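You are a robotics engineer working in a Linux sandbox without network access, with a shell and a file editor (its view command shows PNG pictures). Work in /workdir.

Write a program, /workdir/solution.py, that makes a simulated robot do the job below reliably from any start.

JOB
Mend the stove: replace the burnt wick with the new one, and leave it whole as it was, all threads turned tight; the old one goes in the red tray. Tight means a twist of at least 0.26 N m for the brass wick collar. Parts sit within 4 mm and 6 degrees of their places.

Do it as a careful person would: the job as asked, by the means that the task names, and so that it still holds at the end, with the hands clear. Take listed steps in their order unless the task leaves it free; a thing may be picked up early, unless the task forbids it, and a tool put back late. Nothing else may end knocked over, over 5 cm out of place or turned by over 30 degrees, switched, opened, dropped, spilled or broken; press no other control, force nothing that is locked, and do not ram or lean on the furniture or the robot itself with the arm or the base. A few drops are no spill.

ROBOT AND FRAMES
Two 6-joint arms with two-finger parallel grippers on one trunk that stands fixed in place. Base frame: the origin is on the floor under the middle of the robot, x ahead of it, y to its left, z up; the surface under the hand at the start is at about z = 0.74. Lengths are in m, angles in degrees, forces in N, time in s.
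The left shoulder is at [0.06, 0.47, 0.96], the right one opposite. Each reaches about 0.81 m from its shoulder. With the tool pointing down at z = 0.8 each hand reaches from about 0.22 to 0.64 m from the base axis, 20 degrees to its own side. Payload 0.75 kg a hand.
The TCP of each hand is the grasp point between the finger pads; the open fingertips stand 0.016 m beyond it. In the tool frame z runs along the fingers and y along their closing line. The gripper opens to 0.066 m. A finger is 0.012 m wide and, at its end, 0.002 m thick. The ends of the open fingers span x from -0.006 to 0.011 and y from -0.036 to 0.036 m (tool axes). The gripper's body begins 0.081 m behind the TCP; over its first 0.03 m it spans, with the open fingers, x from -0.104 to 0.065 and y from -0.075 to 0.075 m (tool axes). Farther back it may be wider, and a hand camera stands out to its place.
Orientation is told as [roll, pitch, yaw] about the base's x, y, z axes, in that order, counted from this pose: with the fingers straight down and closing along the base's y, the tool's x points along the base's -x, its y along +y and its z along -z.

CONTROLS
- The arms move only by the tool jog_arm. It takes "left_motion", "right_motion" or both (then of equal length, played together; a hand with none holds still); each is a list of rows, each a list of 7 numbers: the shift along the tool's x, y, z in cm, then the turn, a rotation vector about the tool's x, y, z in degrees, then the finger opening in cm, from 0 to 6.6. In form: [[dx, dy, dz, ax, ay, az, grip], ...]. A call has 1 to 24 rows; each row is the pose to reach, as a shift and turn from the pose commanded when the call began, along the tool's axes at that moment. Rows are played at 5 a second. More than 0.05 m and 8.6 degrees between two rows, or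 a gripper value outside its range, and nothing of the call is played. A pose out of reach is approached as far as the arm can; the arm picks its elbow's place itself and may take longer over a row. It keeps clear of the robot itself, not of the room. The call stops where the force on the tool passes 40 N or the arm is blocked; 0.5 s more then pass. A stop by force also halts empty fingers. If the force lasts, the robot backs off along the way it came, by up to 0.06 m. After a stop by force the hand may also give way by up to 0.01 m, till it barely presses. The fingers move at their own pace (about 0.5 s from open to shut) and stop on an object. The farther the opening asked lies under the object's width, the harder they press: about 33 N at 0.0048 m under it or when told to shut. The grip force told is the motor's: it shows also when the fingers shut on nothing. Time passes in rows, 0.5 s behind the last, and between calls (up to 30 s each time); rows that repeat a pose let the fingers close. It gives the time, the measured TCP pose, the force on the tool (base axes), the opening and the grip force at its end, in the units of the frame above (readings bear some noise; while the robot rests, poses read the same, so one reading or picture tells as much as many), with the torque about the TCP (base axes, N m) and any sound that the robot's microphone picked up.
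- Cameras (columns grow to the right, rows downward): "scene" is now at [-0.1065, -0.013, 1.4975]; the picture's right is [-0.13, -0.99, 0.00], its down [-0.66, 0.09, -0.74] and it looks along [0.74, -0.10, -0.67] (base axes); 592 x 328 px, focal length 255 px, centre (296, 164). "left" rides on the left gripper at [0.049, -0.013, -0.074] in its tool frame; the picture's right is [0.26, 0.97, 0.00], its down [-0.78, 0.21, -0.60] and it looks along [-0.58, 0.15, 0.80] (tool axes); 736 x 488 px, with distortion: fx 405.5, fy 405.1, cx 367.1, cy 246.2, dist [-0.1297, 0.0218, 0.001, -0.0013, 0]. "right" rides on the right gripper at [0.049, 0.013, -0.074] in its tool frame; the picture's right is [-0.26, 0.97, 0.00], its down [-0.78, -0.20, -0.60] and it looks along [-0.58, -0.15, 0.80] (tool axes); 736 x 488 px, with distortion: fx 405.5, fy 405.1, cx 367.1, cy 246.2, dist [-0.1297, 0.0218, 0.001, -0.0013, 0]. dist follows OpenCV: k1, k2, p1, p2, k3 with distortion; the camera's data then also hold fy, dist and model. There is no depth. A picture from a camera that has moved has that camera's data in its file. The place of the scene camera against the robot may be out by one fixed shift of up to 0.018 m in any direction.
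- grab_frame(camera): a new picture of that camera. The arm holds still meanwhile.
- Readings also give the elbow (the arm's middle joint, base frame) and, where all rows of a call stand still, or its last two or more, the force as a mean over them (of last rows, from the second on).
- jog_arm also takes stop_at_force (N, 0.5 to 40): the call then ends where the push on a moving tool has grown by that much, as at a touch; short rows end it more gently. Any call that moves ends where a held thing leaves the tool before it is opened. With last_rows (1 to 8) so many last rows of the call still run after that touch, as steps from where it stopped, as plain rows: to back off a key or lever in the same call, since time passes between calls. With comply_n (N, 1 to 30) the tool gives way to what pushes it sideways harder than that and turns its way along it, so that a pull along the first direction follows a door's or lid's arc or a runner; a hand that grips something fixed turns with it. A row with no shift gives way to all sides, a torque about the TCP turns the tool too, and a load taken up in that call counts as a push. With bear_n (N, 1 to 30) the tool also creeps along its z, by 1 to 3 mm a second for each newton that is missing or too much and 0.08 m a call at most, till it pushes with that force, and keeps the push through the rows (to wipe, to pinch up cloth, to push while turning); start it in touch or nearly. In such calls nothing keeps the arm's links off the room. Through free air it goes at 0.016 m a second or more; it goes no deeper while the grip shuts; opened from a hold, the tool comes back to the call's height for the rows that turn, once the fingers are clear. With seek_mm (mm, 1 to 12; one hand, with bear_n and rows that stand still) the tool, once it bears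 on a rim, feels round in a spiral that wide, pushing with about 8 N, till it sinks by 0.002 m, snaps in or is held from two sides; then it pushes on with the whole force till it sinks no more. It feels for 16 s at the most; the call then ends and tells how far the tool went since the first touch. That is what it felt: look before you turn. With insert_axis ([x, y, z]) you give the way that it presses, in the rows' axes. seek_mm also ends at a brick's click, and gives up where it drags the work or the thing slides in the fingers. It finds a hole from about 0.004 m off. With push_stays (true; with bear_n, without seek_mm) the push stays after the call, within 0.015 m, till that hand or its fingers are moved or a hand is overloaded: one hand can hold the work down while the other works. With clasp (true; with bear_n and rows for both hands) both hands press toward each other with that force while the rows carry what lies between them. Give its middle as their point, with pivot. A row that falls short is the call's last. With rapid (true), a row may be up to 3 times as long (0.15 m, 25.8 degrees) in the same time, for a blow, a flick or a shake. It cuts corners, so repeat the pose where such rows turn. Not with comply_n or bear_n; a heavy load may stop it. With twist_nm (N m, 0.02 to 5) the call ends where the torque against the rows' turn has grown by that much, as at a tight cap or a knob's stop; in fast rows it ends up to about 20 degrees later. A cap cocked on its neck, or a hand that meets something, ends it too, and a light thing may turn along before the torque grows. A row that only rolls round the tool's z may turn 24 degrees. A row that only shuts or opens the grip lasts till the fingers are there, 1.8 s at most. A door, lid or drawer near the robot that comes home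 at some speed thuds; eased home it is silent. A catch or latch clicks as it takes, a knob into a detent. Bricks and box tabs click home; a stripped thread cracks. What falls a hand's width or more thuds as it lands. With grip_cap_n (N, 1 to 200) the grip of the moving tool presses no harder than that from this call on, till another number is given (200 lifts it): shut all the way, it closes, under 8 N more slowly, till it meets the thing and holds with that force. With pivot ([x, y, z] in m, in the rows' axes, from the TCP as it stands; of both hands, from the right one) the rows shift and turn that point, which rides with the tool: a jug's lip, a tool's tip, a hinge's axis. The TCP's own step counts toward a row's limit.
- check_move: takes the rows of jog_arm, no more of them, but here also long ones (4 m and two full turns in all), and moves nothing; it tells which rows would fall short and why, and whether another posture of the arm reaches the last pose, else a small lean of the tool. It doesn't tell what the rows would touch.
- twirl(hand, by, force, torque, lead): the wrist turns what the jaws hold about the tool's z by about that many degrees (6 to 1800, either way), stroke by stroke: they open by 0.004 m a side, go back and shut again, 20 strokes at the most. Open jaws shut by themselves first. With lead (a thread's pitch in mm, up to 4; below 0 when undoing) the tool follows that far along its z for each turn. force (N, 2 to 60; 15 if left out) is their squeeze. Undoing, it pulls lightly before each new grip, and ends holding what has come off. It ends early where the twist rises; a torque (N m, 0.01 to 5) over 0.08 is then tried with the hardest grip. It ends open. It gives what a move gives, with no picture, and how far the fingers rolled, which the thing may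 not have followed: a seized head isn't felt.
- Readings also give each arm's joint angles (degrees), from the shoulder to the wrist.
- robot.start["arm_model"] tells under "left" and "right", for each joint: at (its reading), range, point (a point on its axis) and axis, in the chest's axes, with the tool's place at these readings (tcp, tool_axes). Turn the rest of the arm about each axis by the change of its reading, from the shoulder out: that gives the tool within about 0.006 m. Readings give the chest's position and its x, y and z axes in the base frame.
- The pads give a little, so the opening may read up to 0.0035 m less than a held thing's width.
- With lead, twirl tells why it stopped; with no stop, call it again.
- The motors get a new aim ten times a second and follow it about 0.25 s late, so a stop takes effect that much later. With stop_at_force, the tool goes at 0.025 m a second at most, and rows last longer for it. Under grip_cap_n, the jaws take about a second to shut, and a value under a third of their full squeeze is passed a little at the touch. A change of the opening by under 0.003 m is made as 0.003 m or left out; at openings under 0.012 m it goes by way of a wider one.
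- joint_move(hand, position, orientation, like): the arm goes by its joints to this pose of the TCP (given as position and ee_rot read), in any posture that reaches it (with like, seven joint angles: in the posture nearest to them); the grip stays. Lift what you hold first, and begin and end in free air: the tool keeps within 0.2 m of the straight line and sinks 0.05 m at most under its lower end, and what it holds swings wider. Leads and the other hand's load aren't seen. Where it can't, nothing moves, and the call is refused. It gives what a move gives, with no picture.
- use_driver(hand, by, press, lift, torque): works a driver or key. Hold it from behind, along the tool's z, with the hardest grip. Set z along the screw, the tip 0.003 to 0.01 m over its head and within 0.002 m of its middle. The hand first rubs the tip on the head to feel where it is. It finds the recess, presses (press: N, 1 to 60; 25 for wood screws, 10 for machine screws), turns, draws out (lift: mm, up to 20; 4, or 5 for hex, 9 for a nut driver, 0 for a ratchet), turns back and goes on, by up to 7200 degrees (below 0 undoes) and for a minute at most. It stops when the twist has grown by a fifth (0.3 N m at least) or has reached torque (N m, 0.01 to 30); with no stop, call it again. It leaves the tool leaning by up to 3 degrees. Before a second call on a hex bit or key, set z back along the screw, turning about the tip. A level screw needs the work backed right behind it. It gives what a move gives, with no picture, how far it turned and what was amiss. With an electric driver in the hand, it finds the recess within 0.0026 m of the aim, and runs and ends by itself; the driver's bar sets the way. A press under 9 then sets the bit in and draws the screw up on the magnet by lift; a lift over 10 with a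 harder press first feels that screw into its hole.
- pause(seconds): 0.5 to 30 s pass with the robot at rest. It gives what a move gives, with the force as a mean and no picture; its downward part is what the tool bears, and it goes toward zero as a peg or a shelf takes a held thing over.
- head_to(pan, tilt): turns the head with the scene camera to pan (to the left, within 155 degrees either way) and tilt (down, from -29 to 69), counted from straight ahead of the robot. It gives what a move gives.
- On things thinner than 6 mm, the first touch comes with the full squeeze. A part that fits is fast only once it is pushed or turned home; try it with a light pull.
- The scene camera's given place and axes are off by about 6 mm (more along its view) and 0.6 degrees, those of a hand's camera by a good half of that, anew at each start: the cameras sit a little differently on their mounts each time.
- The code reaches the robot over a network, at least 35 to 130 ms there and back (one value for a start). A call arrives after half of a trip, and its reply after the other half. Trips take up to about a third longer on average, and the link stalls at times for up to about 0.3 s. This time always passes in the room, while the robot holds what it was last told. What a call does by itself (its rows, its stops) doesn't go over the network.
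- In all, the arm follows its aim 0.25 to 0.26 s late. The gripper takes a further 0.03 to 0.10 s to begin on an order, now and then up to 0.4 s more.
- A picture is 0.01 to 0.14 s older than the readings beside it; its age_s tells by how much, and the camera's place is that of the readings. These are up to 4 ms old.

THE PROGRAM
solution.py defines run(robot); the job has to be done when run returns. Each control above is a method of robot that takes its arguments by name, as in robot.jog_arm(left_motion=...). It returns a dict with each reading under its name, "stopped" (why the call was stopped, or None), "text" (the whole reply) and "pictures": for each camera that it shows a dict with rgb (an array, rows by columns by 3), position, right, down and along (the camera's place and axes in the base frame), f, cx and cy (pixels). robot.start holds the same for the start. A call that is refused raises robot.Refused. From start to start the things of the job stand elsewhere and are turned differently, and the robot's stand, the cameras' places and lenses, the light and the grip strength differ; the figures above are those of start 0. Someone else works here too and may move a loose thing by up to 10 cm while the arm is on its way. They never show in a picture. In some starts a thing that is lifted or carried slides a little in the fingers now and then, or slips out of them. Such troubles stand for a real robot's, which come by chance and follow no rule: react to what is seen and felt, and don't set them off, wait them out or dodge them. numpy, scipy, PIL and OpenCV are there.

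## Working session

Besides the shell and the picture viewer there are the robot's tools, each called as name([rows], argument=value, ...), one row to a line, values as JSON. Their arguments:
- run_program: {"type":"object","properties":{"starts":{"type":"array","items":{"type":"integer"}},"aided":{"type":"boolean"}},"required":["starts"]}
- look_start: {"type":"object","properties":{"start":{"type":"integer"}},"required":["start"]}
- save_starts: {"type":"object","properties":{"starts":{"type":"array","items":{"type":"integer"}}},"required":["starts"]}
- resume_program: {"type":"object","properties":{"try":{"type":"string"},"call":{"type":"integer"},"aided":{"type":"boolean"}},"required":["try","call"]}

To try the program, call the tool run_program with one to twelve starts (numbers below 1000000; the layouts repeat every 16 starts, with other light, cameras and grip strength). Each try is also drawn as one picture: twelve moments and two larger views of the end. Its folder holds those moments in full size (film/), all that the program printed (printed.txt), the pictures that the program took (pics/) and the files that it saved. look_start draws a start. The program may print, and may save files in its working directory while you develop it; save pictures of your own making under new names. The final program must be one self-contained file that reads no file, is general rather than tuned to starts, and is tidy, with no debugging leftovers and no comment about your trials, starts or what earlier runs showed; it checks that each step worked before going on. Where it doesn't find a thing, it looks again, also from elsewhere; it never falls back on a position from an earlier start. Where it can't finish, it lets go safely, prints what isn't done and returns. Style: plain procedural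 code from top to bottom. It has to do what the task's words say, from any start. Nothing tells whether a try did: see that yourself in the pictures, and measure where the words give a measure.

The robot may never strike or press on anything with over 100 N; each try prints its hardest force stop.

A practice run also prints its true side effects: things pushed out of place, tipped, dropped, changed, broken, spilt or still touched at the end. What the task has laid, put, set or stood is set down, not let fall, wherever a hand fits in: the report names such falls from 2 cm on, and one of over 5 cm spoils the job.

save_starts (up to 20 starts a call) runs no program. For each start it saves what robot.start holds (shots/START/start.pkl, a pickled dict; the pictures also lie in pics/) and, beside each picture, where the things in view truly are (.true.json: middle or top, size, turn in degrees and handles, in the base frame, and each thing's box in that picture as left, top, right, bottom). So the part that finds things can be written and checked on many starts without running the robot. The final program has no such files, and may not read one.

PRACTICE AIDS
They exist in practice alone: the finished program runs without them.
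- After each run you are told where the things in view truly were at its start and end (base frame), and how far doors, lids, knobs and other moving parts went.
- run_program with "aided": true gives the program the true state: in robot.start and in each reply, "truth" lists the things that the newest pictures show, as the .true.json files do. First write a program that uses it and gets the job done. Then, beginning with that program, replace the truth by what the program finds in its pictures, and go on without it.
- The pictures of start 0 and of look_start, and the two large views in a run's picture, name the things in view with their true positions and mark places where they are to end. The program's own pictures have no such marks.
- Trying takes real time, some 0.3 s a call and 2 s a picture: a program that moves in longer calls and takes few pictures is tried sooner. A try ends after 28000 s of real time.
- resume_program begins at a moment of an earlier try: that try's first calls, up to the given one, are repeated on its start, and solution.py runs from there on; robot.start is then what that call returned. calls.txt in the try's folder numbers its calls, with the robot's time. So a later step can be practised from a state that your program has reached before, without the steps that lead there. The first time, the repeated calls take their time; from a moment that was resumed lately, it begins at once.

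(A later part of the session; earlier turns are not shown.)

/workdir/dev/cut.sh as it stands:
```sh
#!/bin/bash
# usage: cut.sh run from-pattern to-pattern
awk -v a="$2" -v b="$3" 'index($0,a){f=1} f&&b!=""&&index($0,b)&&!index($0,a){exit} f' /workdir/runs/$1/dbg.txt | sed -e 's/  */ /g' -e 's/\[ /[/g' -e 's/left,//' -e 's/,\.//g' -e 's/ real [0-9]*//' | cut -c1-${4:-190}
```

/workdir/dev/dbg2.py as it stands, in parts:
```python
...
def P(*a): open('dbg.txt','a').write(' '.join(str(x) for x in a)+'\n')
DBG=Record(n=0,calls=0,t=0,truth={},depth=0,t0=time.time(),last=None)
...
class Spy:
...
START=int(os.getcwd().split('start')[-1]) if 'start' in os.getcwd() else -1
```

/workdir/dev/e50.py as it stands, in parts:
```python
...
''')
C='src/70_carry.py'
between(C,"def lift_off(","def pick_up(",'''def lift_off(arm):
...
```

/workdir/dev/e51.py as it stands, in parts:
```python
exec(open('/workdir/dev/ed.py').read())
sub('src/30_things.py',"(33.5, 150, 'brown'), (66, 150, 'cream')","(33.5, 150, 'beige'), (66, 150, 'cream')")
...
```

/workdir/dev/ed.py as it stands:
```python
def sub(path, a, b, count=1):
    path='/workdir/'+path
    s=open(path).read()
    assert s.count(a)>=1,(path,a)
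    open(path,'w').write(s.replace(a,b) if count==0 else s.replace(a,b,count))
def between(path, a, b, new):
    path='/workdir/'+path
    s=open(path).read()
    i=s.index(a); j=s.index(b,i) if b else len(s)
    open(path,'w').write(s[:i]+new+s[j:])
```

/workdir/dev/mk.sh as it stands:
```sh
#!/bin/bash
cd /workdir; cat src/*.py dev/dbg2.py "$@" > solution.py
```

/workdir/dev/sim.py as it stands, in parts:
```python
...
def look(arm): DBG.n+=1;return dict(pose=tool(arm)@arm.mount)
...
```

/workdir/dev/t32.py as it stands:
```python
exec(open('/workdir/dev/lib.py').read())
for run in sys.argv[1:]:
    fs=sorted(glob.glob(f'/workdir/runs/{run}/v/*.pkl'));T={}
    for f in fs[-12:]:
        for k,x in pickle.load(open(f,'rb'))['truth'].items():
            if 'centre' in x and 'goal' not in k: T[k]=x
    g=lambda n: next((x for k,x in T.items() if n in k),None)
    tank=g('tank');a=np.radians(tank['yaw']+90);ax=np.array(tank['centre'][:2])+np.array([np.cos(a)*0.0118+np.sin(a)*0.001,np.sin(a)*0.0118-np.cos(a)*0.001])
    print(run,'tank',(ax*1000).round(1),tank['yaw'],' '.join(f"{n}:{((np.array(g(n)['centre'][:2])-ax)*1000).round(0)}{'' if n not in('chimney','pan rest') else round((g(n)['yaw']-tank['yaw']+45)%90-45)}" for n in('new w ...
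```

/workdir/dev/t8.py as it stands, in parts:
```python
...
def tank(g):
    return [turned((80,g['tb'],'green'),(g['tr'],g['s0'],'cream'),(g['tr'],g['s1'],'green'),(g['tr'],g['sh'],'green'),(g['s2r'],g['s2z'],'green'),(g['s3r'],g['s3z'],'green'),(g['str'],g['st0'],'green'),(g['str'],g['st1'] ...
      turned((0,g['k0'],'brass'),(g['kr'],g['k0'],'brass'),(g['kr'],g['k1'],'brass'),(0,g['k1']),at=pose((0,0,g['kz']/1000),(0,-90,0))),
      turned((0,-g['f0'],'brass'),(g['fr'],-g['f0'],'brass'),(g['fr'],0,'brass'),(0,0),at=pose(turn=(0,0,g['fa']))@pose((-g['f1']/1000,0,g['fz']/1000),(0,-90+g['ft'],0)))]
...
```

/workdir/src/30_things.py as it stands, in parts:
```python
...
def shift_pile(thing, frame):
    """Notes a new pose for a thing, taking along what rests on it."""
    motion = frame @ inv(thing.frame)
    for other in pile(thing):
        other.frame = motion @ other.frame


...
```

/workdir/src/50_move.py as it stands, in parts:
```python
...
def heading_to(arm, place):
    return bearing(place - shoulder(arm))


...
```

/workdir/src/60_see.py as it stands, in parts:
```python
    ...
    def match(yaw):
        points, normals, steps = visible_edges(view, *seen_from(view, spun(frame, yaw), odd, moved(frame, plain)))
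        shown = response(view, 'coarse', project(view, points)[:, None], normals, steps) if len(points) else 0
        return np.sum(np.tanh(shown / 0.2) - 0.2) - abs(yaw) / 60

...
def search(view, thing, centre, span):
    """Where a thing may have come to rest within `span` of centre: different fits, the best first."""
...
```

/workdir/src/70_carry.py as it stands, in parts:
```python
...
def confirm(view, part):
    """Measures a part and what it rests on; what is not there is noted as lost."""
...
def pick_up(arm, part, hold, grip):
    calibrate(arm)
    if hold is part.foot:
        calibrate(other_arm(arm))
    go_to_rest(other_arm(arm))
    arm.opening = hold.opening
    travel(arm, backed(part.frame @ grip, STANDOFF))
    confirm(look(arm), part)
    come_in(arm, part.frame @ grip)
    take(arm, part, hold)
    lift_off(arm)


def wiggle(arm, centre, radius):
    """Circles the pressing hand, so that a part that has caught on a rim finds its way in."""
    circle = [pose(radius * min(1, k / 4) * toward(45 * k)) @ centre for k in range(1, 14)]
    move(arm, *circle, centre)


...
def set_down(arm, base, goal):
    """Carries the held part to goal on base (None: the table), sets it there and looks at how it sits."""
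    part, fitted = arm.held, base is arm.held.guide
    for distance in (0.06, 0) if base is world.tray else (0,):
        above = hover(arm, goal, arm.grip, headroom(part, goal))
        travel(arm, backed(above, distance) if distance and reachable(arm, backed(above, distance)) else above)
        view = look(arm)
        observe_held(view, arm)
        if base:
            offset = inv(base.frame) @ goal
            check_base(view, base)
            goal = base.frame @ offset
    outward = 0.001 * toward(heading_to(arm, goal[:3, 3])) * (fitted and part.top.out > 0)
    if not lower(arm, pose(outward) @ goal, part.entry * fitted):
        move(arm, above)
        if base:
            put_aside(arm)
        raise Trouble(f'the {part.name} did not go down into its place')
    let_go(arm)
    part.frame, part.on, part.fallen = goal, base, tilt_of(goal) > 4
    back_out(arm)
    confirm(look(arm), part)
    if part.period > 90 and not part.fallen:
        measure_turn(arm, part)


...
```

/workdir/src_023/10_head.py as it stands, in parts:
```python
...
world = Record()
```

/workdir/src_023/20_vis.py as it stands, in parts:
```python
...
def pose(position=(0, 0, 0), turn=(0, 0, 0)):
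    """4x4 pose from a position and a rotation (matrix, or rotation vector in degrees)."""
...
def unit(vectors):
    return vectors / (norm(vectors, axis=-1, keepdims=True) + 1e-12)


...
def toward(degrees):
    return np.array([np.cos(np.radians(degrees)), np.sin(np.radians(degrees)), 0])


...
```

```bash
cd /workdir && export OMP_NUM_THREADS=1 OPENBLAS_NUM_THREADS=1; python3 dev/t32.py 023_start{5,6,8,9,10,11,13,14,15} 024_start{16..27} | sed -e 's/  */ /g' -e 's/\[ /[/g' -e 's/\.\]/]/g' -e 's/\. / /g'
```

```text
023_start5 tank [546.7 297.2] -94.0 new wick:[-1 -0] spreader:[-1 -1] cone:[-1 -0] chimney:[-1 -0]1 top plate:[0 -0] pan rest:[-1 -0]0
023_start6 tank [545.7 197 ] -95.0 new wick:[-2 0] spreader:[0 1] cone:[0 -1] chimney:[1 -1]0 top plate:[2 0] pan rest:[3 0]1
023_start8 tank [549.8 299.8] -91.0 new wick:[0 0] spreader:[0 0] cone:[-1 1] chimney:[0 -1]1 top plate:[0 0] pan rest:[0 -2]0
023_start9 tank [547.8 198.6] -92.0 new wick:[0 -1] spreader:[0 -1] cone:[0 -1] chimney:[1 -1]2 top plate:[1 1] pan rest:[0 2]2
023_start10 tank [548.8 249.8] -91.0 new wick:[0 0] spreader:[-1 0] cone:[-2 0] chimney:[-1 -1]0 top plate:[0 1] pan rest:[0 1]1
023_start11 tank [542.6 195.6] -97.0 new wick:[-1 0] spreader:[1 0] cone:[2 0] chimney:[1 -1]2 top plate:[1 -1] pan rest:[2 0]1
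023_start13 tank [548.8 248.8] -91.0 new wick:[1 -1] spreader:[0 0] cone:[-1 1] chimney:[0 1]-1 top plate:[-1 1] pan rest:[0 2]-1
023_start14 tank [548.8 298.6] -92.0 new wick:[-1 0] spreader:[-1 0] cone:[0 0] chimney:[1 -1]2 top plate:[2 -1] pan rest:[3 0]1
023_start15 tank [598.7 251.2] -94.0 new wick:[-1 -0] spreader:[0 -1] cone:[1 -0] chimney:[1 -1]-1 top plate:[2 -1] pan rest:[3 -1]0
024_start16 tank [550.8 149.8] -91.0 new wick:[0 1] spreader:[-1 1] cone:[0 0] chimney:[1 -1]2 top plate:[2 0] pan rest:[3 -1]1
024_start17 tank [547.7 248 ] -95.0 new wick:[-1 0] spreader:[0 -1] cone:[0 -2] chimney:[1 -1]1 top plate:[2 -2] pan rest:[3 -2]0
024_start18 tank [545.7 250 ] -95.0 new wick:[0 1] spreader:[1 0] cone:[1 1] chimney:[1 0]0 top plate:[3 -1] pan rest:[4 0]0
024_start19 tank [549.8 199.8] -91.0 new wick:[0 -1] spreader:[-2 0] cone:[-2 0] chimney:[0 0]-1 top plate:[0 1] pan rest:[0 1]1
024_start20 tank [546.7 298.2] -94.0 new wick:[-1 -0] spreader:[-1 1] cone:[-1 1] chimney:[0 1]1 top plate:[1 2] pan rest:[2 1]2
024_start21 tank [550.8 299.6] -92.0 new wick:[0 0] spreader:[0 0] cone:[1 0] chimney:[1 0]2 top plate:[1 1] pan rest:[1 2]1
024_start22 tank [546.7 196 ] -95.0 new wick:[-1 1] spreader:[0 0] cone:[0 1] chimney:[0 1]1 top plate:[1 2] pan rest:[2 2]2
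024_start23 tank [552.8 251.6] -92.0 new wick:[0 -1] spreader:[0 0] cone:[-2 1] chimney:[-1 0]-2 top plate:[-2 1] pan rest:[0 0]0
024_start24 tank [550.8 300 ] -90.0 new wick:[0 -1] spreader:[-2 0] cone:[-2 1] chimney:[-2 0]1 top plate:[-3 1] pan rest:[-3 2]1
024_start25 tank [547.7 198.4] -93.0 new wick:[-1 1] spreader:[-2 1] cone:[-2 1] chimney:[1 -0]-1 top plate:[2 1] pan rest:[3 1]2
024_start26 tank [548.8 249.6] -92.0 new wick:[0 -1] spreader:[0 -1] cone:[-1 0] chimney:[1 0]1 top plate:[1 0] pan rest:[3 0]1
024_start27 tank [551.8 199.8] -91.0 new wick:[0 -1] spreader:[0 1] cone:[-1 1] chimney:[1 0]1 top plate:[1 1] pan rest:[2 2]1
```

```bash
cd /workdir && bash dev/cut.sh 024_start16 'try_to_bring(chimney,tank' 'zzz' 210 | grep -v -e travel -e 'press(' | awk '/set_down/{f=1} /try_to_bring/{f=0} f' | head -70
```

```text
 set_down(tank) [call 383 t 770]
 look 65 left call 386
 observe_held(.,left) -> True at [549.5 150.4 900.2] tilt 1.1 last sh 0.82 n 85 moved [-0. 1.3 0.1] [0.1 0.2 0.5] at [549.5 150.4 900.2] tilt 1.1 yaw -90.0 truth d=[-0. -2. 1.] tilt 1 yaw -89.0
 observe(.,tank) -> None 
 lower(.,0.007) [call 386 t 777]
 move(.) -> calls 1 p=[525.4 170.7 917.7] err=[1.5 0.1 -6.3] 0.4deg F=[4.2, -2.1, -1.9] Tz=0.01 gap=4.4 q6=-105.4
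 settle(0.0008) -> calls 5 p=[522.9 170.3 923. ] err=[-1. -0.3 -1. ] 0.2deg F=[-1.0, 0.9, -4.0] Tz=-0.01 gap=4.4 q6=-105.3
 move(.,{'step': 0.004}) -> calls 1 p=[523.9 170.4 909.9] err=[0.1 -0.2 2.9] 0.3deg F=[-0.8, 0.2, -3.6] Tz=0.0 gap=4.4 q6=-105.3
 move(.) -> calls 1 p=[524.3 169.8 912.2] err=[0.4 -0.8 2.3] 0.4deg F=[3.8, -2.3, -2.6] Tz=0.01 gap=4.4 q6=-105.4
 lower(.,0.007) -> True
 let_go(left) [call 394 t 794]
 set_fingers(3.0) -> calls 1 p=[524.5 170.1 912.3] err=[0.2 0.3 0. ] 0.2deg F=[0.2, 0.2, -1.1] Tz=0.0 gap=29.5 q6=-105.2
 move(.) -> calls 1 p=[523.7 171.4 950.4] err=[-0.6 1. -3.8] 0.5deg F=[-2.3, 2.5, -0.9] Tz=-0.05 gap=29.5 q6=-105.0
 look 66 left call 398
 observe(.,tank) -> True sh 0.85 n 151 moved [1.8 -1.3 0.4] [-0.5 -0. 0.3] at [551.6 146.3 740.8] tilt 0.5 yaw -90.2 truth d=[13. -4. -27.] tilt 0 yaw -91.0
 observe(.,chimney,{'least': 0.27}) -> True sh 0.91 n 148 moved [0. -0.1 -0.1] [-0.2 -0. 0. ] at [551.6 146.5 796.7] tilt 0.7 yaw -90.2 truth d=[-0. -2. 0.] tilt 0 yaw -89.0
 look 67 left call 400
 measure_turn(chimney) -> yaw -89.1 tank -90.6 truth -89.0/[0.552, 0.149, 0.85] -91.0/[0.539, 0.151, 0.799]
 in_place chimney tank True [0.1 -0.3 -0.1] [-0.2 -0. 1.5]
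 in_place chimney tank True [0.1 -0.3 -0.1] [-0.2 -0. 1.5]
look 68 left call 401
is_missing(.,burner cone) -> False sh 0.62 n 102 moved [-0.8 0.9 0.4] [-0.2 -0.7 -0.4] at [551.6 146.8 803.8] tilt 0.5 yaw -90.2 truth d=[1. -3. 1.] tilt 0 yaw -91.0
 set_down(chimney) [call 409 t 823]
 look 70 left call 412
 observe_held(.,left) -> True at [552.2 144. 924.5] tilt 0.8 last sh 0.20 n 11 moved [-1. -6.2 6.3] [-2.7 -1.8 -2.5] at [552.2 144. 924.5] tilt 0.8 yaw -91.3 truth d=[-1. -2. 3.] tilt 1 yaw -90.0
 observe(.,tank) -> True sh 0.63 n 72 moved [-1. -0.2 0.7] [-0. 0.3 -0.4] at [550.4 146.1 741.1] tilt 0.3 yaw -91.0 truth d=[12. -5. -26.] tilt 0 yaw -91.0
 lower(.,0.011) [call 412 t 830]
 move(.) -> calls 1 p=[491.6 191.6 935.1] err=[2.5 -3. 0.1] 0.4deg F=[1.6, -1.3, -3.1] Tz=0.0 gap=5.1 q6=-96.4
 settle(0.0008) -> calls 3 p=[489.2 195.1 935.6] err=[0.1 0.5 0.6] 0.4deg F=[3.7, -2.0, -1.9] Tz=0.04 gap=5.1 q6=-96.1
 move(.,{'step': 0.004}) -> calls 1 p=[488.2 194.5 919.8] err=[-0.8 -0.1 5.9] 0.5deg F=[-2.6, 2.0, -2.0] Tz=0.02 gap=5.1 q6=-96.2
 move(.) -> calls 1 p=[489. 194.3 922.1] err=[-0.1 -0.3 2.3] 0.5deg F=[4.3, -2.0, -1.9] Tz=0.02 gap=5.1 q6=-96.2
 lower(.,0.011) -> True
 let_go(left) [call 418 t 844]
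 set_fingers(3.0) -> calls 1 p=[488.7 194.4 922.1] err=[-0.3 0.2 0. ] 0.2deg F=[-2.7, 1.5, -1.1] Tz=0.01 gap=30.1 q6=-96.0
 move(.) -> calls 1 p=[486.9 195.7 962.8] err=[-0.7 -0. -1.3] 0.3deg F=[-1.6, 0.4, -0.8] Tz=-0.02 gap=30.1 q6=-95.6
 look 71 left call 422
 observe(.,tank) -> True sh 0.55 n 119 moved [0.3 1. 0.3] [0. 0.2 0.2] at [551.8 147.3 740.7] tilt 0.2 yaw -90.4 truth d=[13. -4. -27.] tilt 0 yaw -91.0
 observe(.,top plate,{'least': 0.27}) -> True sh 0.76 n 88 moved [0.1 0.2 0.6] [-0.1 -0.4 0. ] at [552.4 147.5 893.4] tilt 0.3 yaw -90.4 truth d=[-1. -2. 1.] tilt 0 yaw -88.0
 in_place top plate chimney True [0.2 0.2 0.6] [-0.1 -0.4 -0. ]
 in_place top plate chimney True [0.2 0.2 0.6] [-0.1 -0.4 -0. ]
look 72 left call 423
is_missing(.,chimney) -> False sh 0.74 n 36 moved [-0.8 -0.1 0.4] [-0.1 0.1 0. ] at [552. 147.3 796.7] tilt 0.2 yaw -88.8 truth d=[0. -2. 0.] tilt 0 yaw -89.0
 set_down(top plate) [call 431 t 867]
 look 74 left call 433
 observe_held(.,left) -> True at [552.5 146.9 934.6] tilt 0.3 last sh 0.88 n 109 moved [0.5 0.6 0.7] [-0.4 -0.2 0.1] at [552.5 146.9 934.6] tilt 0.3 yaw -90.2 truth d=[0. -2. 1.] tilt 0 yaw -90.0
 observe(.,tank) -> True sh 0.53 n 50 moved [0.5 0.6 0.4] [-0.1 0. -0.2] at [552.3 147.9 740.8] tilt 0.1 yaw -90.5 truth d=[13. -3. -27.] tilt 0 yaw -91.0
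 lower(.,0.013) [call 433 t 872]
 move(.) -> calls 1 p=[533.5 166.9 943.8] err=[1.1 -0.4 0.8] 0.3deg F=[-1.6, 0.9, -4.1] Tz=-0.04 gap=7.7 q6=-14.4
 settle(0.0008) -> calls 4 p=[532.3 167.4 942.1] err=[-0.2 0.1 -0.9] 0.2deg F=[-2.0, 1.5, -4.7] Tz=-0.04 gap=7.7 q6=-14.6
 move(.,{'step': 0.004}) -> calls 1 p=[533.6 166.3 926.2] err=[1.1 -0.9 6.2] 0.6deg F=[2.9, -1.8, -1.8] Tz=0.05 gap=7.7 q6=-14.6
 move(.) -> calls 1 p=[533.5 166.4 929.5] err=[1.1 -0.8 3.3] 0.7deg F=[3.5, -1.4, -3.2] Tz=-0.01 gap=7.7 q6=-14.6
 lower(.,0.013) -> True
 let_go(left) [call 440 t 886]
 set_fingers(3.0) -> calls 1 p=[532.5 166.7 929.5] err=[-1. 0.3 -0. ] 0.4deg F=[-4.1, 3.3, -1.6] Tz=0.01 gap=29.7 q6=-14.4
 move(.) -> calls 1 p=[533.8 166.2 969.6] err=[1.2 -0.4 -1.8] 0.4deg F=[5.7, -3.8, 2.3] Tz=-0.02 gap=29.7 q6=-14.0
 look 75 left call 444
 observe(.,tank) -> True sh 0.45 n 131 moved [1.4 0.2 0.7] [0.1 -0.3 -0.1] at [553.4 147.5 741.1] tilt 0.3 yaw -90.5 truth d=[14. -4. -26.] tilt 0 yaw -91.0
 observe(.,pan rest,{'least': 0.27}) -> True sh 0.49 n 47 moved [1.7 -1.2 -1.3] [1. -1. -0.1] at [554.5 146.4 898.8] tilt 1.7 yaw -90.6 truth d=[0. -3. -0.] tilt 0 yaw -90.0
 in_place pan rest top plate True [2. -0.9 -1.3] [1. -1. -0.1]
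 in_place pan rest top plate True [2. -0.9 -1.3] [1. -1. -0.1]
look 76 left call 445
is_missing(.,top plate) -> False sh 0.64 n 75 moved [0.3 -0. 0.9] [-0.2 0.1 -0. ] at [552.6 147.3 893.1] tilt 0.3 yaw -90.5 truth d=[-0. -3. 1.] tilt 0 yaw -88.0
END calls 446 t 896.9 cpu 51
```

```bash
cd /workdir && cat > dev/t58.py <<'E'
# wiggles per fitted part, and messages
import sys,re,glob,collections
W=collections.defaultdict(list)
for f in sorted(sum([glob.glob(f'/workdir/runs/{r}*/dbg.txt') for r in sys.argv[1:]],[])):
    cur=None;n=None
    for l in open(f):
        m=re.match(r'\s*(?:try_to_)?bring\(([a-z ]+),([a-z ]+)',l)
        if m: cur=m[1]
        if re.search(r'lower\(left,\.,0\.0\d+\) \[',l): n=0
        if 'wiggle(' in l and n is not None: n+=1
        m=re.search(r'lower\(left,\.,0\.0\d+\) -> (\w+)',l)
        if m: W[cur].append(str(n)+('' if m[1]=='True' else '!'));n=None
for k,v in W.items(): print(k,' '.join(v))
E
python3 dev/t58.py 023 024; for s in 20 21 25; do echo == $s; grep -n -B7 -A6 '!!' runs/024_start$s/dbg.txt | sed -e 's/  */ /g' -e 's/\[ /[/g' | cut -c1-210; done
```

```text
new wick 0 0 0 0 0 0 0 0 0 0 0 2 0 0 0 0 0 0 0 0 0 0
wick collar 0 0 0 0 0 3! 0 0 0 0 0 0 0 0 0 0 0 0 0 0 0 0 0
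flame spreader 0 0 0 0 0 0 0 0 0 0 0 0 0 0 0 0 0 0 0 0 0 0
burner cone 0 0 0 0 0 0 0 0 0 0 0 0 0 0 0 0 0 0 0 0 0 0
chimney 0 0 0 0 0 0 0 0 0 0 0 0 0 0 0 0 0 0 0 0 0 0 0 0
top plate 0 0 0 0 0 3! 0 0 0 0 0 0 0 0 0 0 0 0 0 0 0 0 0
pan rest 0 0 0 1 0 1 0 1 0 0 0 1 1 1 0 1 0 0 1 0 1 0
== 20
366- travel(right,.) -> calls 1 p=[604. -54.9 802.8] err=[-0.1 -0.3 0.1] 0.2deg F=[-0.6, 0.4, -0.5] Tz=0.0 gap=38.2 q6=-4.0
367- look 41 right call 198
368- observe_held(.,right) -> True at [602.1 -56.4 764.2] tilt 1.8 last sh 0.82 n 71 moved [-0.4 -0.3 0.2] [-0.2 0.3 -0. ] at [602.1 -56.4 764.2] tilt 1.8 yaw -150.9 truth d=[-2. -6. 0.] tilt 2 yaw -154.0
369- observe(.,red tray,.,.,.) -> True sh 0.82 n 51 moved [0.7 -0.3 -0.6] [0. -0.2 -0.1] at [603.3 -55.9 740. ] tilt 0.2 yaw -87.7 truth d=[-1. -5. 0.] tilt 0 yaw -88.0
370- lower(right,.,0.0) [call 198 t 434 real 621]
371- move(right,.) -> calls 1 p=[603.9 -54.4 785.5] err=[-1.6 -0.8 -2.9] 0.3deg F=[-3.1, -2.6, 0.4] Tz=0.01 gap=38.2 q6=-3.9
372- settle(right,0.002) -> calls 2 p=[605.2 -52.5 789.2] err=[-0.2 1.1 0.7] 0.1deg F=[1.6, 1.3, -0.8] Tz=-0.06 gap=38.2 q6=-3.9
373: !! move(right,.,{'step': 0.004}) the right hand cannot reach [0.605 -0.054 0.778]
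374- set_down(right,red tray,.) [call 201 t 440 real 631]
375- travel(right,.) -> calls 1 p=[574.2 -80.3 848.7] err=[0.5 -2.3 -5.7] 0.8deg F=[0.3, -0.3, -1.4] Tz=0.06 gap=38.2 q6=0.6
376- look 42 right call 203
377- observe_held(.,right) -> True at [571.3 -82.4 810.1] tilt 0.5 last sh 0.82 n 157 moved [0.4 0.2 -0.2] [0.2 -0.3 0. ] at [571.3 -82.4 810.1] tilt 0.5 yaw -154.1 truth d=[-2. -5. 0.] tilt 1 yaw -157.0
378- observe(.,red tray,.,.,.) -> True sh 0.79 n 42 moved [0.3 -0. -0.9] [0. -0. 0.1] at [602.9 -55.7 739.8] tilt 0.0 yaw -87.5 truth d=[-1. -5. -0.] tilt 0 yaw -88.0
379- travel(right,.) -> calls 1 p=[599. -60.7 804.2] err=[1.7 -0.8 1.6] 0.2deg F=[2.7, 1.7, 0.2] Tz=0.02 gap=38.2 q6=0.8
--
647-is_missing(.,flame spreader) -> False sh 0.63 n 96 moved [0.6 -0.1 -0.3] [-0.1 -0.4 0. ] at [546. 296.5 842.9] tilt 0.4 yaw -94.0 truth d=[0. -2. 3.] tilt 0 yaw -94.0
648-try_to_bring(chimney,tank,9.0) [call 368 t 776 real 1221]
649- plan_pick(chimney,tank) -> left top lean 0 world lean 1 q [-35. 15. 113. 1. 50. -86.] cpu 48
650- pick_up(left,chimney,hold,.) [call 368 t 776 real 1222]
651- travel(left,.) -> calls 1 p=[369.7 676.1 893.6] err=[-4.4 -1.3 -1.3] 0.7deg F=[-1.7, -0.6, -0.1] Tz=-0.04 gap=29.9 q6=-86.1
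652- look 66 left call 370
653- observe(.,chimney,.,.,{'least': 0.27}) -> False sh 0.04 n 7 moved [6. -1.6 1. ] [-0.1 -0. -0. ] at [403.2 699. 740.2] tilt 0.6 yaw -24.7 truth d=[2. -71. -0.] tilt 0 yaw -18.0
654: !! pick_up(left,chimney,hold,.) the chimney is not where it should be
655- find(chimney) [call 370 t 782 real 1231]
656- inspect(chimney,.,0.16,0.32) [call 370 t 782 real 1231]
657- travel(left,.) -> calls 1 p=[304.8 588.5 972.6] err=[-1.7 -1.8 -0.5] 0.5deg F=[1.3, 1.4, -0.1] Tz=-0.02 gap=65.9 q6=11.8
658- look 67 left call 372
659- search(.,chimney,.,0.16) -> ['sh 0.74 li 0.67 n 166 [399. 768. 740.] tilt 0 yaw 73']
660- note_found(chimney,.) -> fallen False on None truth d=[-2. -2. -0.] tilt 0 yaw -18.0
== 21
374- in_place new wick tank True [0.6 -0.2 -0.9] [-0.2 0. 0. ]
375-try_to_bring(wick collar,tank,9.0) [call 218 t 444 real 644]
376- plan_pick(wick collar,tank) -> left top lean 0 world lean 1 q [-1. 29. 106. -0. 50. 3.] cpu 32
377- pick_up(left,wick collar,hold,.) [call 218 t 444 real 645]
378- travel(left,.) -> calls 1 p=[452.7 486.6 821. ] err=[-1.9 1.6 -2.1] 0.4deg F=[-1.4, 0.2, -0.3] Tz=0.04 gap=64.4 q6=2.4
379- look 39 left call 220
380- observe(.,wick collar,.,.,{'least': 0.27}) -> False sh 0.02 n 5 moved [4.1 -8.7 0.1] [-0.3 -0.4 0. ] at [450.8 484.2 739.1] tilt 0.7 yaw -27.0 truth d=[-21. 63. -0.] tilt 0 yaw -28.0
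381: !! pick_up(left,wick collar,hold,.) the wick collar is not where it should be
382- find(wick collar) [call 220 t 448 real 651]
383- inspect(wick collar,.,0.16,0.32) [call 220 t 448 real 651]
384- travel(left,.) -> calls 1 p=[320.1 446.8 942.2] err=[-0.4 -0.4 -2.9] 0.1deg F=[1.2, 0.0, 0.4] Tz=0.02 gap=64.4 q6=10.8
385- look 40 left call 222
386- search(.,wick collar,.,0.16) -> ['sh 0.79 li 0.64 n 90 [475. 425. 738.] tilt 0 yaw 0']
387- note_found(wick collar,.) -> fallen False on None truth d=[3. 4. -1.] tilt 0 yaw -28.0
== 25
655- settle(left,0.002) -> calls 2 p=[548.1 651.6 797. ] err=[-1.4 -0.5 -0.2] 0.2deg F=[-3.2, -2.0, 0.1] Tz=0.02 gap=30.1 q6=-86.8
656- move(left,.) -> calls 1 p=[549.2 652.1 764.2] err=[-0.5 0.1 -0.9] 0.1deg F=[-1.3, -0.9, -2.0] Tz=0.01 gap=30.1 q6=-86.8
657- settle(left,0.0012,{'gains': [0.8]}) -> calls 0 p=[549.2 652.1 764.2] err=[-0.5 0.1 -0.9] 0.1deg F=[-1.3, -0.9, -2.0] Tz=0.01 gap=30.1 q6=-86.8
658- settle(left,0.0012,{'gains': (0.5, 0.35, 0.25, 0.25, 0.25)}) -> calls 0 p=[549.2 652.1 764.2] err=[-0.5 0.1 -0.9] 0.1deg F=[-1.3, -0.9, -2.0] Tz=0.01 gap=30.1 q6=-86.8
659- set_fingers(left,0.0,200.0) -> calls 1 p=[549.4 652.2 764.3] err=[-0.3 0.2 -0.8] 0.1deg F=[-0.3, -1.0, 1.1] Tz=0.0 gap=0.0 q6=-86.8
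660- set_fingers(left,3.0) -> calls 1 p=[549.5 652.2 764.3] err=[-0.3 0.2 -0.8] 0.1deg F=[-1.3, -0.2, 0.5] Tz=-0.01 gap=30.1 q6=-86.8
661- move(left,.) -> calls 1 p=[547.5 651. 803.8] err=[-1.9 -1.1 -3.4] 0.5deg F=[-0.9, 0.3, -0.9] Tz=-0.01 gap=30.1 q6=-86.8
662: !! pick_up(left,top plate,hold,.) the fingers did not close on the top plate as they should
663- plan_pick(top plate,chimney) -> left top lean 0 world lean 0 q [-20. 48. 72. -0. 60. -87.] cpu 43
664- pick_up(left,top plate,hold,.) [call 374 t 770 real 1250]
665- travel(left,.) -> calls 1 p=[548.4 651.5 804.4] err=[-1.1 -0.6 -2.7] 0.3deg F=[0.5, 1.1, -1.1] Tz=-0.06 gap=30.1 q6=-87.0
666- look 64 left call 376
667- observe(.,top plate,.,.,{'least': 0.27}) -> False sh 0.01 n 2 moved [-1.1 1.2 -0.1] [0. 0.1 -0. ] at [622.8 682.6 740.6] tilt 0.4 yaw -35.1 truth d=[-76. -6. 1.] tilt 0 yaw -34.0
668: !! pick_up(left,top plate,hold,.) the top plate is not where it should be
669- find(top plate) [call 376 t 773 real 1255]
670- inspect(top plate,.,0.16,0.32) [call 376 t 773 real 1255]
671- travel(left,.) -> calls 1 p=[511.2 604. 933.3] err=[1.4 -0.6 0.5] 0.2deg F=[1.3, 1.0, -0.3] Tz=0.0 gap=65.9 q6=7.1
672- look 65 left call 378
673- search(.,top plate,.,0.16) -> ['sh 0.85 li 0.74 n 147 [703. 690. 740.] tilt 1 yaw 0']
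674- note_found(top plate,.) -> fallen False on None truth d=[4. 1. 0.] tilt 0 yaw -34.0
```

```bash
cd /workdir && for f in $(grep -l 'held thing left' runs/0{1,2}*/dbg.txt); do echo "== $f"; grep -B1 -A12 'held thing left' $f | grep -e 'held thing' -e '!!' -e 'note_found' -e 'search' | sed -e 's/  */ /g' -e 's/\[ /[/g' -e 's/(left hand): the held.*//' | cut -c1-150; done 2>/dev/null | tail -70
```

```text
== runs/019_start12/dbg.txt
 # 47 jog_arm stopped: stopped in row 4 
 !! settle(left,0.005) the top plate slipped out of the fingers
 search(.,top plate,.,0.16) -> []
 search(.,top plate,.,0.75) -> []
 search(.,top plate,.,0.75) -> []
== runs/019_start15/dbg.txt
 # 42 jog_arm stopped: stopped in row 7 
 !! travel(left,.) the top plate slipped out of the fingers
 search(.,top plate,.,0.16) -> ['sh 0.60 li 0.33 n 101 [627. 457. 760.] tilt 180 yaw 180', 'sh 0.60 li 0.26 n 101 [627. 457. 760.] tilt 180 yaw 180', 
 !! free_spot(0.082,.,.,.) there is no room on the table
 !! bring(top plate,table) the top plate cannot be brought to its place from where it is
== runs/019_start2/dbg.txt
 # 79 jog_arm stopped: stopped in row 14 
 !! lift_off(left) the burner cone does not come up
 !! travel(left,.) the burner cone slipped out of the fingers
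 search(.,burner cone,.,0.16) -> []
== runs/019_start9/dbg.txt
 # 414 jog_arm stopped: stopped in row 5 
 !! travel(left,.) the burner cone slipped out of the fingers
 search(.,burner cone,.,0.16) -> ['sh 0.64 li 0.85 n 49 [387. 41. 741.] tilt 0 yaw -0', 'sh 0.64 li 0.82 n 49 [387. 42. 741.] tilt 0 yaw 0']
 # 467 jog_arm stopped: stopped in row 6 
 !! travel(left,.) the top plate slipped out of the fingers
 search(.,top plate,.,0.16) -> ['sh 0.68 li 0.29 n 108 [627. 631. 740.] tilt 0 yaw -0', 'sh 0.68 li 0.25 n 108 [628. 632. 740.] tilt 0 yaw 0', 'sh 0.6
== runs/023_start12/dbg.txt
 # 184 jog_arm stopped: stopped in row 8 
 !! move(left,.,{'step': 0.004}) the wick collar slipped out of the fingers
 search(.,wick collar,.,0.16) -> ['sh 0.90 li 0.52 n 76 [543. 147. 810.] tilt 1 yaw -1', 'sh 0.58 li 0.45 n 57 [546. 146. 819.] tilt 15 yaw 154', 'sh 
== runs/023_start15/dbg.txt
 # 61 jog_arm stopped: stopped in row 16 
 !! move(left,.,.,{'step': 0.007}) the chimney slipped out of the fingers
 search(.,chimney,.,0.16) -> ['sh 0.92 li 0.86 n 171 [578. 253. 800.] tilt 9 yaw 2', 'sh 0.54 li 0.83 n 85 [624. 251. 823.] tilt 45 yaw -163', 'sh 0.4
 note_found(chimney,.) -> fallen True on None truth d=[0. -1. -0.] tilt 9 yaw -90.0
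== runs/023_start5/dbg.txt
 # 332 jog_arm stopped: stopped in row 8 
 !! travel(left,.) the burner cone slipped out of the fingers
 search(.,burner cone,.,0.16) -> ['sh 0.55 li 0.69 n 40 [373. 276. 740.] tilt 1 yaw -0', 'sh 0.41 li 0.69 n 17 [589. 215. 940.] tilt 72 yaw 114']
 note_found(burner cone,.) -> fallen False on None truth d=[4. 2. -1.] tilt 0 yaw -124.0
== runs/024_start19/dbg.txt
 # 430 jog_arm stopped: stopped in row 7 
 !! travel(left,.) the pan rest slipped out of the fingers
 search(.,pan rest,.,0.16) -> ['sh 0.84 li 0.54 n 119 [550. 476. 737.] tilt 0 yaw 15', 'sh 0.38 li 0.36 n 81 [534. 474. 765.] tilt 176 yaw -150']
 note_found(pan rest,.) -> fallen False on None truth d=[8. -1. -2.] tilt 0 yaw -73.0
== runs/024_start23/dbg.txt
 # 412 jog_arm stopped: stopped in row 10 
 !! travel(left,.) the pan rest slipped out of the fingers
 search(.,pan rest,.,0.16) -> ['sh 0.80 li 0.76 n 104 [514. 471. 735.] tilt 0 yaw 18', 'sh 0.76 li 0.51 n 53 [660. 338. 811.] tilt 54 yaw -36', 'sh 0.
 note_found(pan rest,.) -> fallen False on None truth d=[2. -0. -3.] tilt 0 yaw -73.0
```

```bash
cd /workdir && python3 - <<'E'
exec(open('dev/ed.py').read())
sub('src/70_carry.py','''    outward = 0.001 * toward(heading_to(arm, goal[:3, 3])) * (fitted and part.top.out > 0)
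    if not lower(arm, pose(outward) @ goal, part.entry * fitted):''','''    if not lower(arm, goal, part.entry * fitted):''')
sub('src/70_carry.py','''    confirm(look(arm), part)
    if part.period > 90''','''    before = world.tank.frame
    confirm(look(arm), part)
    if fitted and part.top.out:
        # The wide parts hide the tank and have some play, which must not add up from one to the next.
        drift = (world.tank.frame - before)[:3, 3]
        shift_pile(world.tank, pose(-unit(drift) * min(norm(drift), 0.001)) @ world.tank.frame)
    if part.period > 90''')
E
cat > dev/x4.py <<'E'

# ---- forced drops (dev only)
_rng=np.random.default_rng(START)
_plan=DROPS.get(START) if 'DROPS' in globals() else None
if _plan is None: _plan={int(k):int(_rng.integers(5,32)) for k in _rng.choice(14,NDROP if 'NDROP' in globals() else 4,replace=False)}
_ORDER=['pan rest','top plate','chimney','burner cone','flame spreader','wick collar','burnt wick','new wick','wick collar','flame spreader','burner cone','chimney','top plate','pan rest']
DBG.rows=None;DBG.stage=0
_lo=lift_off
def lift_off(arm):
    n=arm.held.name
    if DBG.stage<14 and n==_ORDER[DBG.stage]:
        DBG.rows=_plan.get(DBG.stage);DBG.stage+=1
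    _lo(arm)
_lw=lower
def lower(*a):
    DBG.rows=None;return _lw(*a)
_ga=Spy.__getattr__
def _g2(s,k):
    f=_ga(s,k)
    if k!='jog_arm': return f
    def g(**kw):
        key=next(x for x in kw if x.endswith('_motion'));arm=world.arms[key[:-7]];rows=kw[key]
        if DBG.rows is None or not arm.held: return f(**kw)
        if DBG.rows>=len(rows):
            DBG.rows-=len(rows);return f(**kw)
        k=DBG.rows;DBG.rows=None
        tail=[rows[min(k+i,len(rows)-1)][:6]+[arm.hold.opening] for i in range(2)]
        tail+=[tail[-1]]
        f(**{key:(rows[:k]+tail)[-99:]}) if k+3<=24 else (f(**{key:rows[:k]}),f(**{key:[[0]*6+[arm.hold.opening]]*3}))
        r=f(**{key:[[0]*6+[0]]*4});r['stopped']='forced drop'
        P('  DROP',arm.held.name,'at',(arm.held.frame[:3,3]*1000).round(),'tcp',r[arm.name+'_position']);print('DROP',arm.held.name,DBG.stage)
        return r
    return g
Spy.__getattr__=_g2
E
bash dev/mk.sh dev/x4.py; export OMP_NUM_THREADS=1 OPENBLAS_NUM_THREADS=1; python3 -c "
import numpy as np
for s in range(28,40):
    r=np.random.default_rng(s);print(s,sorted({int(k):int(r.integers(5,32)) for k in r.choice(14,4,replace=False)}.items()))"; python3 -m pyflakes src/*.py 2>/dev/null | head -0; cat src/*.py > /tmp/all.py; python3 -m pyflakes /tmp/all.py; bash dev/mk.sh; python3 dev/sim.py 3;  bash dev/mk.sh dev/x4.py
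```

```text
28 [(2, 6), (7, 5), (10, 8), (12, 27)]
29 [(0, 8), (7, 20), (10, 30), (13, 12)]
30 [(1, 26), (2, 10), (6, 11), (9, 21)]
31 [(0, 23), (6, 14), (10, 17), (12, 23)]
32 [(1, 14), (8, 23), (9, 22), (11, 13)]
33 [(4, 20), (5, 11), (7, 11), (9, 19)]
34 [(0, 11), (1, 7), (11, 22), (12, 18)]
35 [(1, 5), (4, 30), (6, 19), (10, 7)]
36 [(2, 17), (4, 15), (5, 23), (13, 29)]
37 [(1, 13), (8, 26), (9, 12), (12, 23)]
38 [(2, 7), (3, 22), (4, 30), (5, 9)]
39 [(3, 26), (6, 13), (7, 15), (10, 20)]
The stove is mended.
3 t 622 calls 252 looks 68 cpu 15 rest:l0 plat:l0 chim:l0 cone:l15 spre:l10 wick:l30 wick:l10 coll:l0 spre:l10 cone:l15 chim:l0 plat:l0 rest:l0
python3.13: No module named pyflakes
```

```bash
cd /workdir && sed -i 's/integers(5,32)/integers(6,46)/' dev/x4.py && bash dev/mk.sh dev/x4.py
```

```text
(no output)
```

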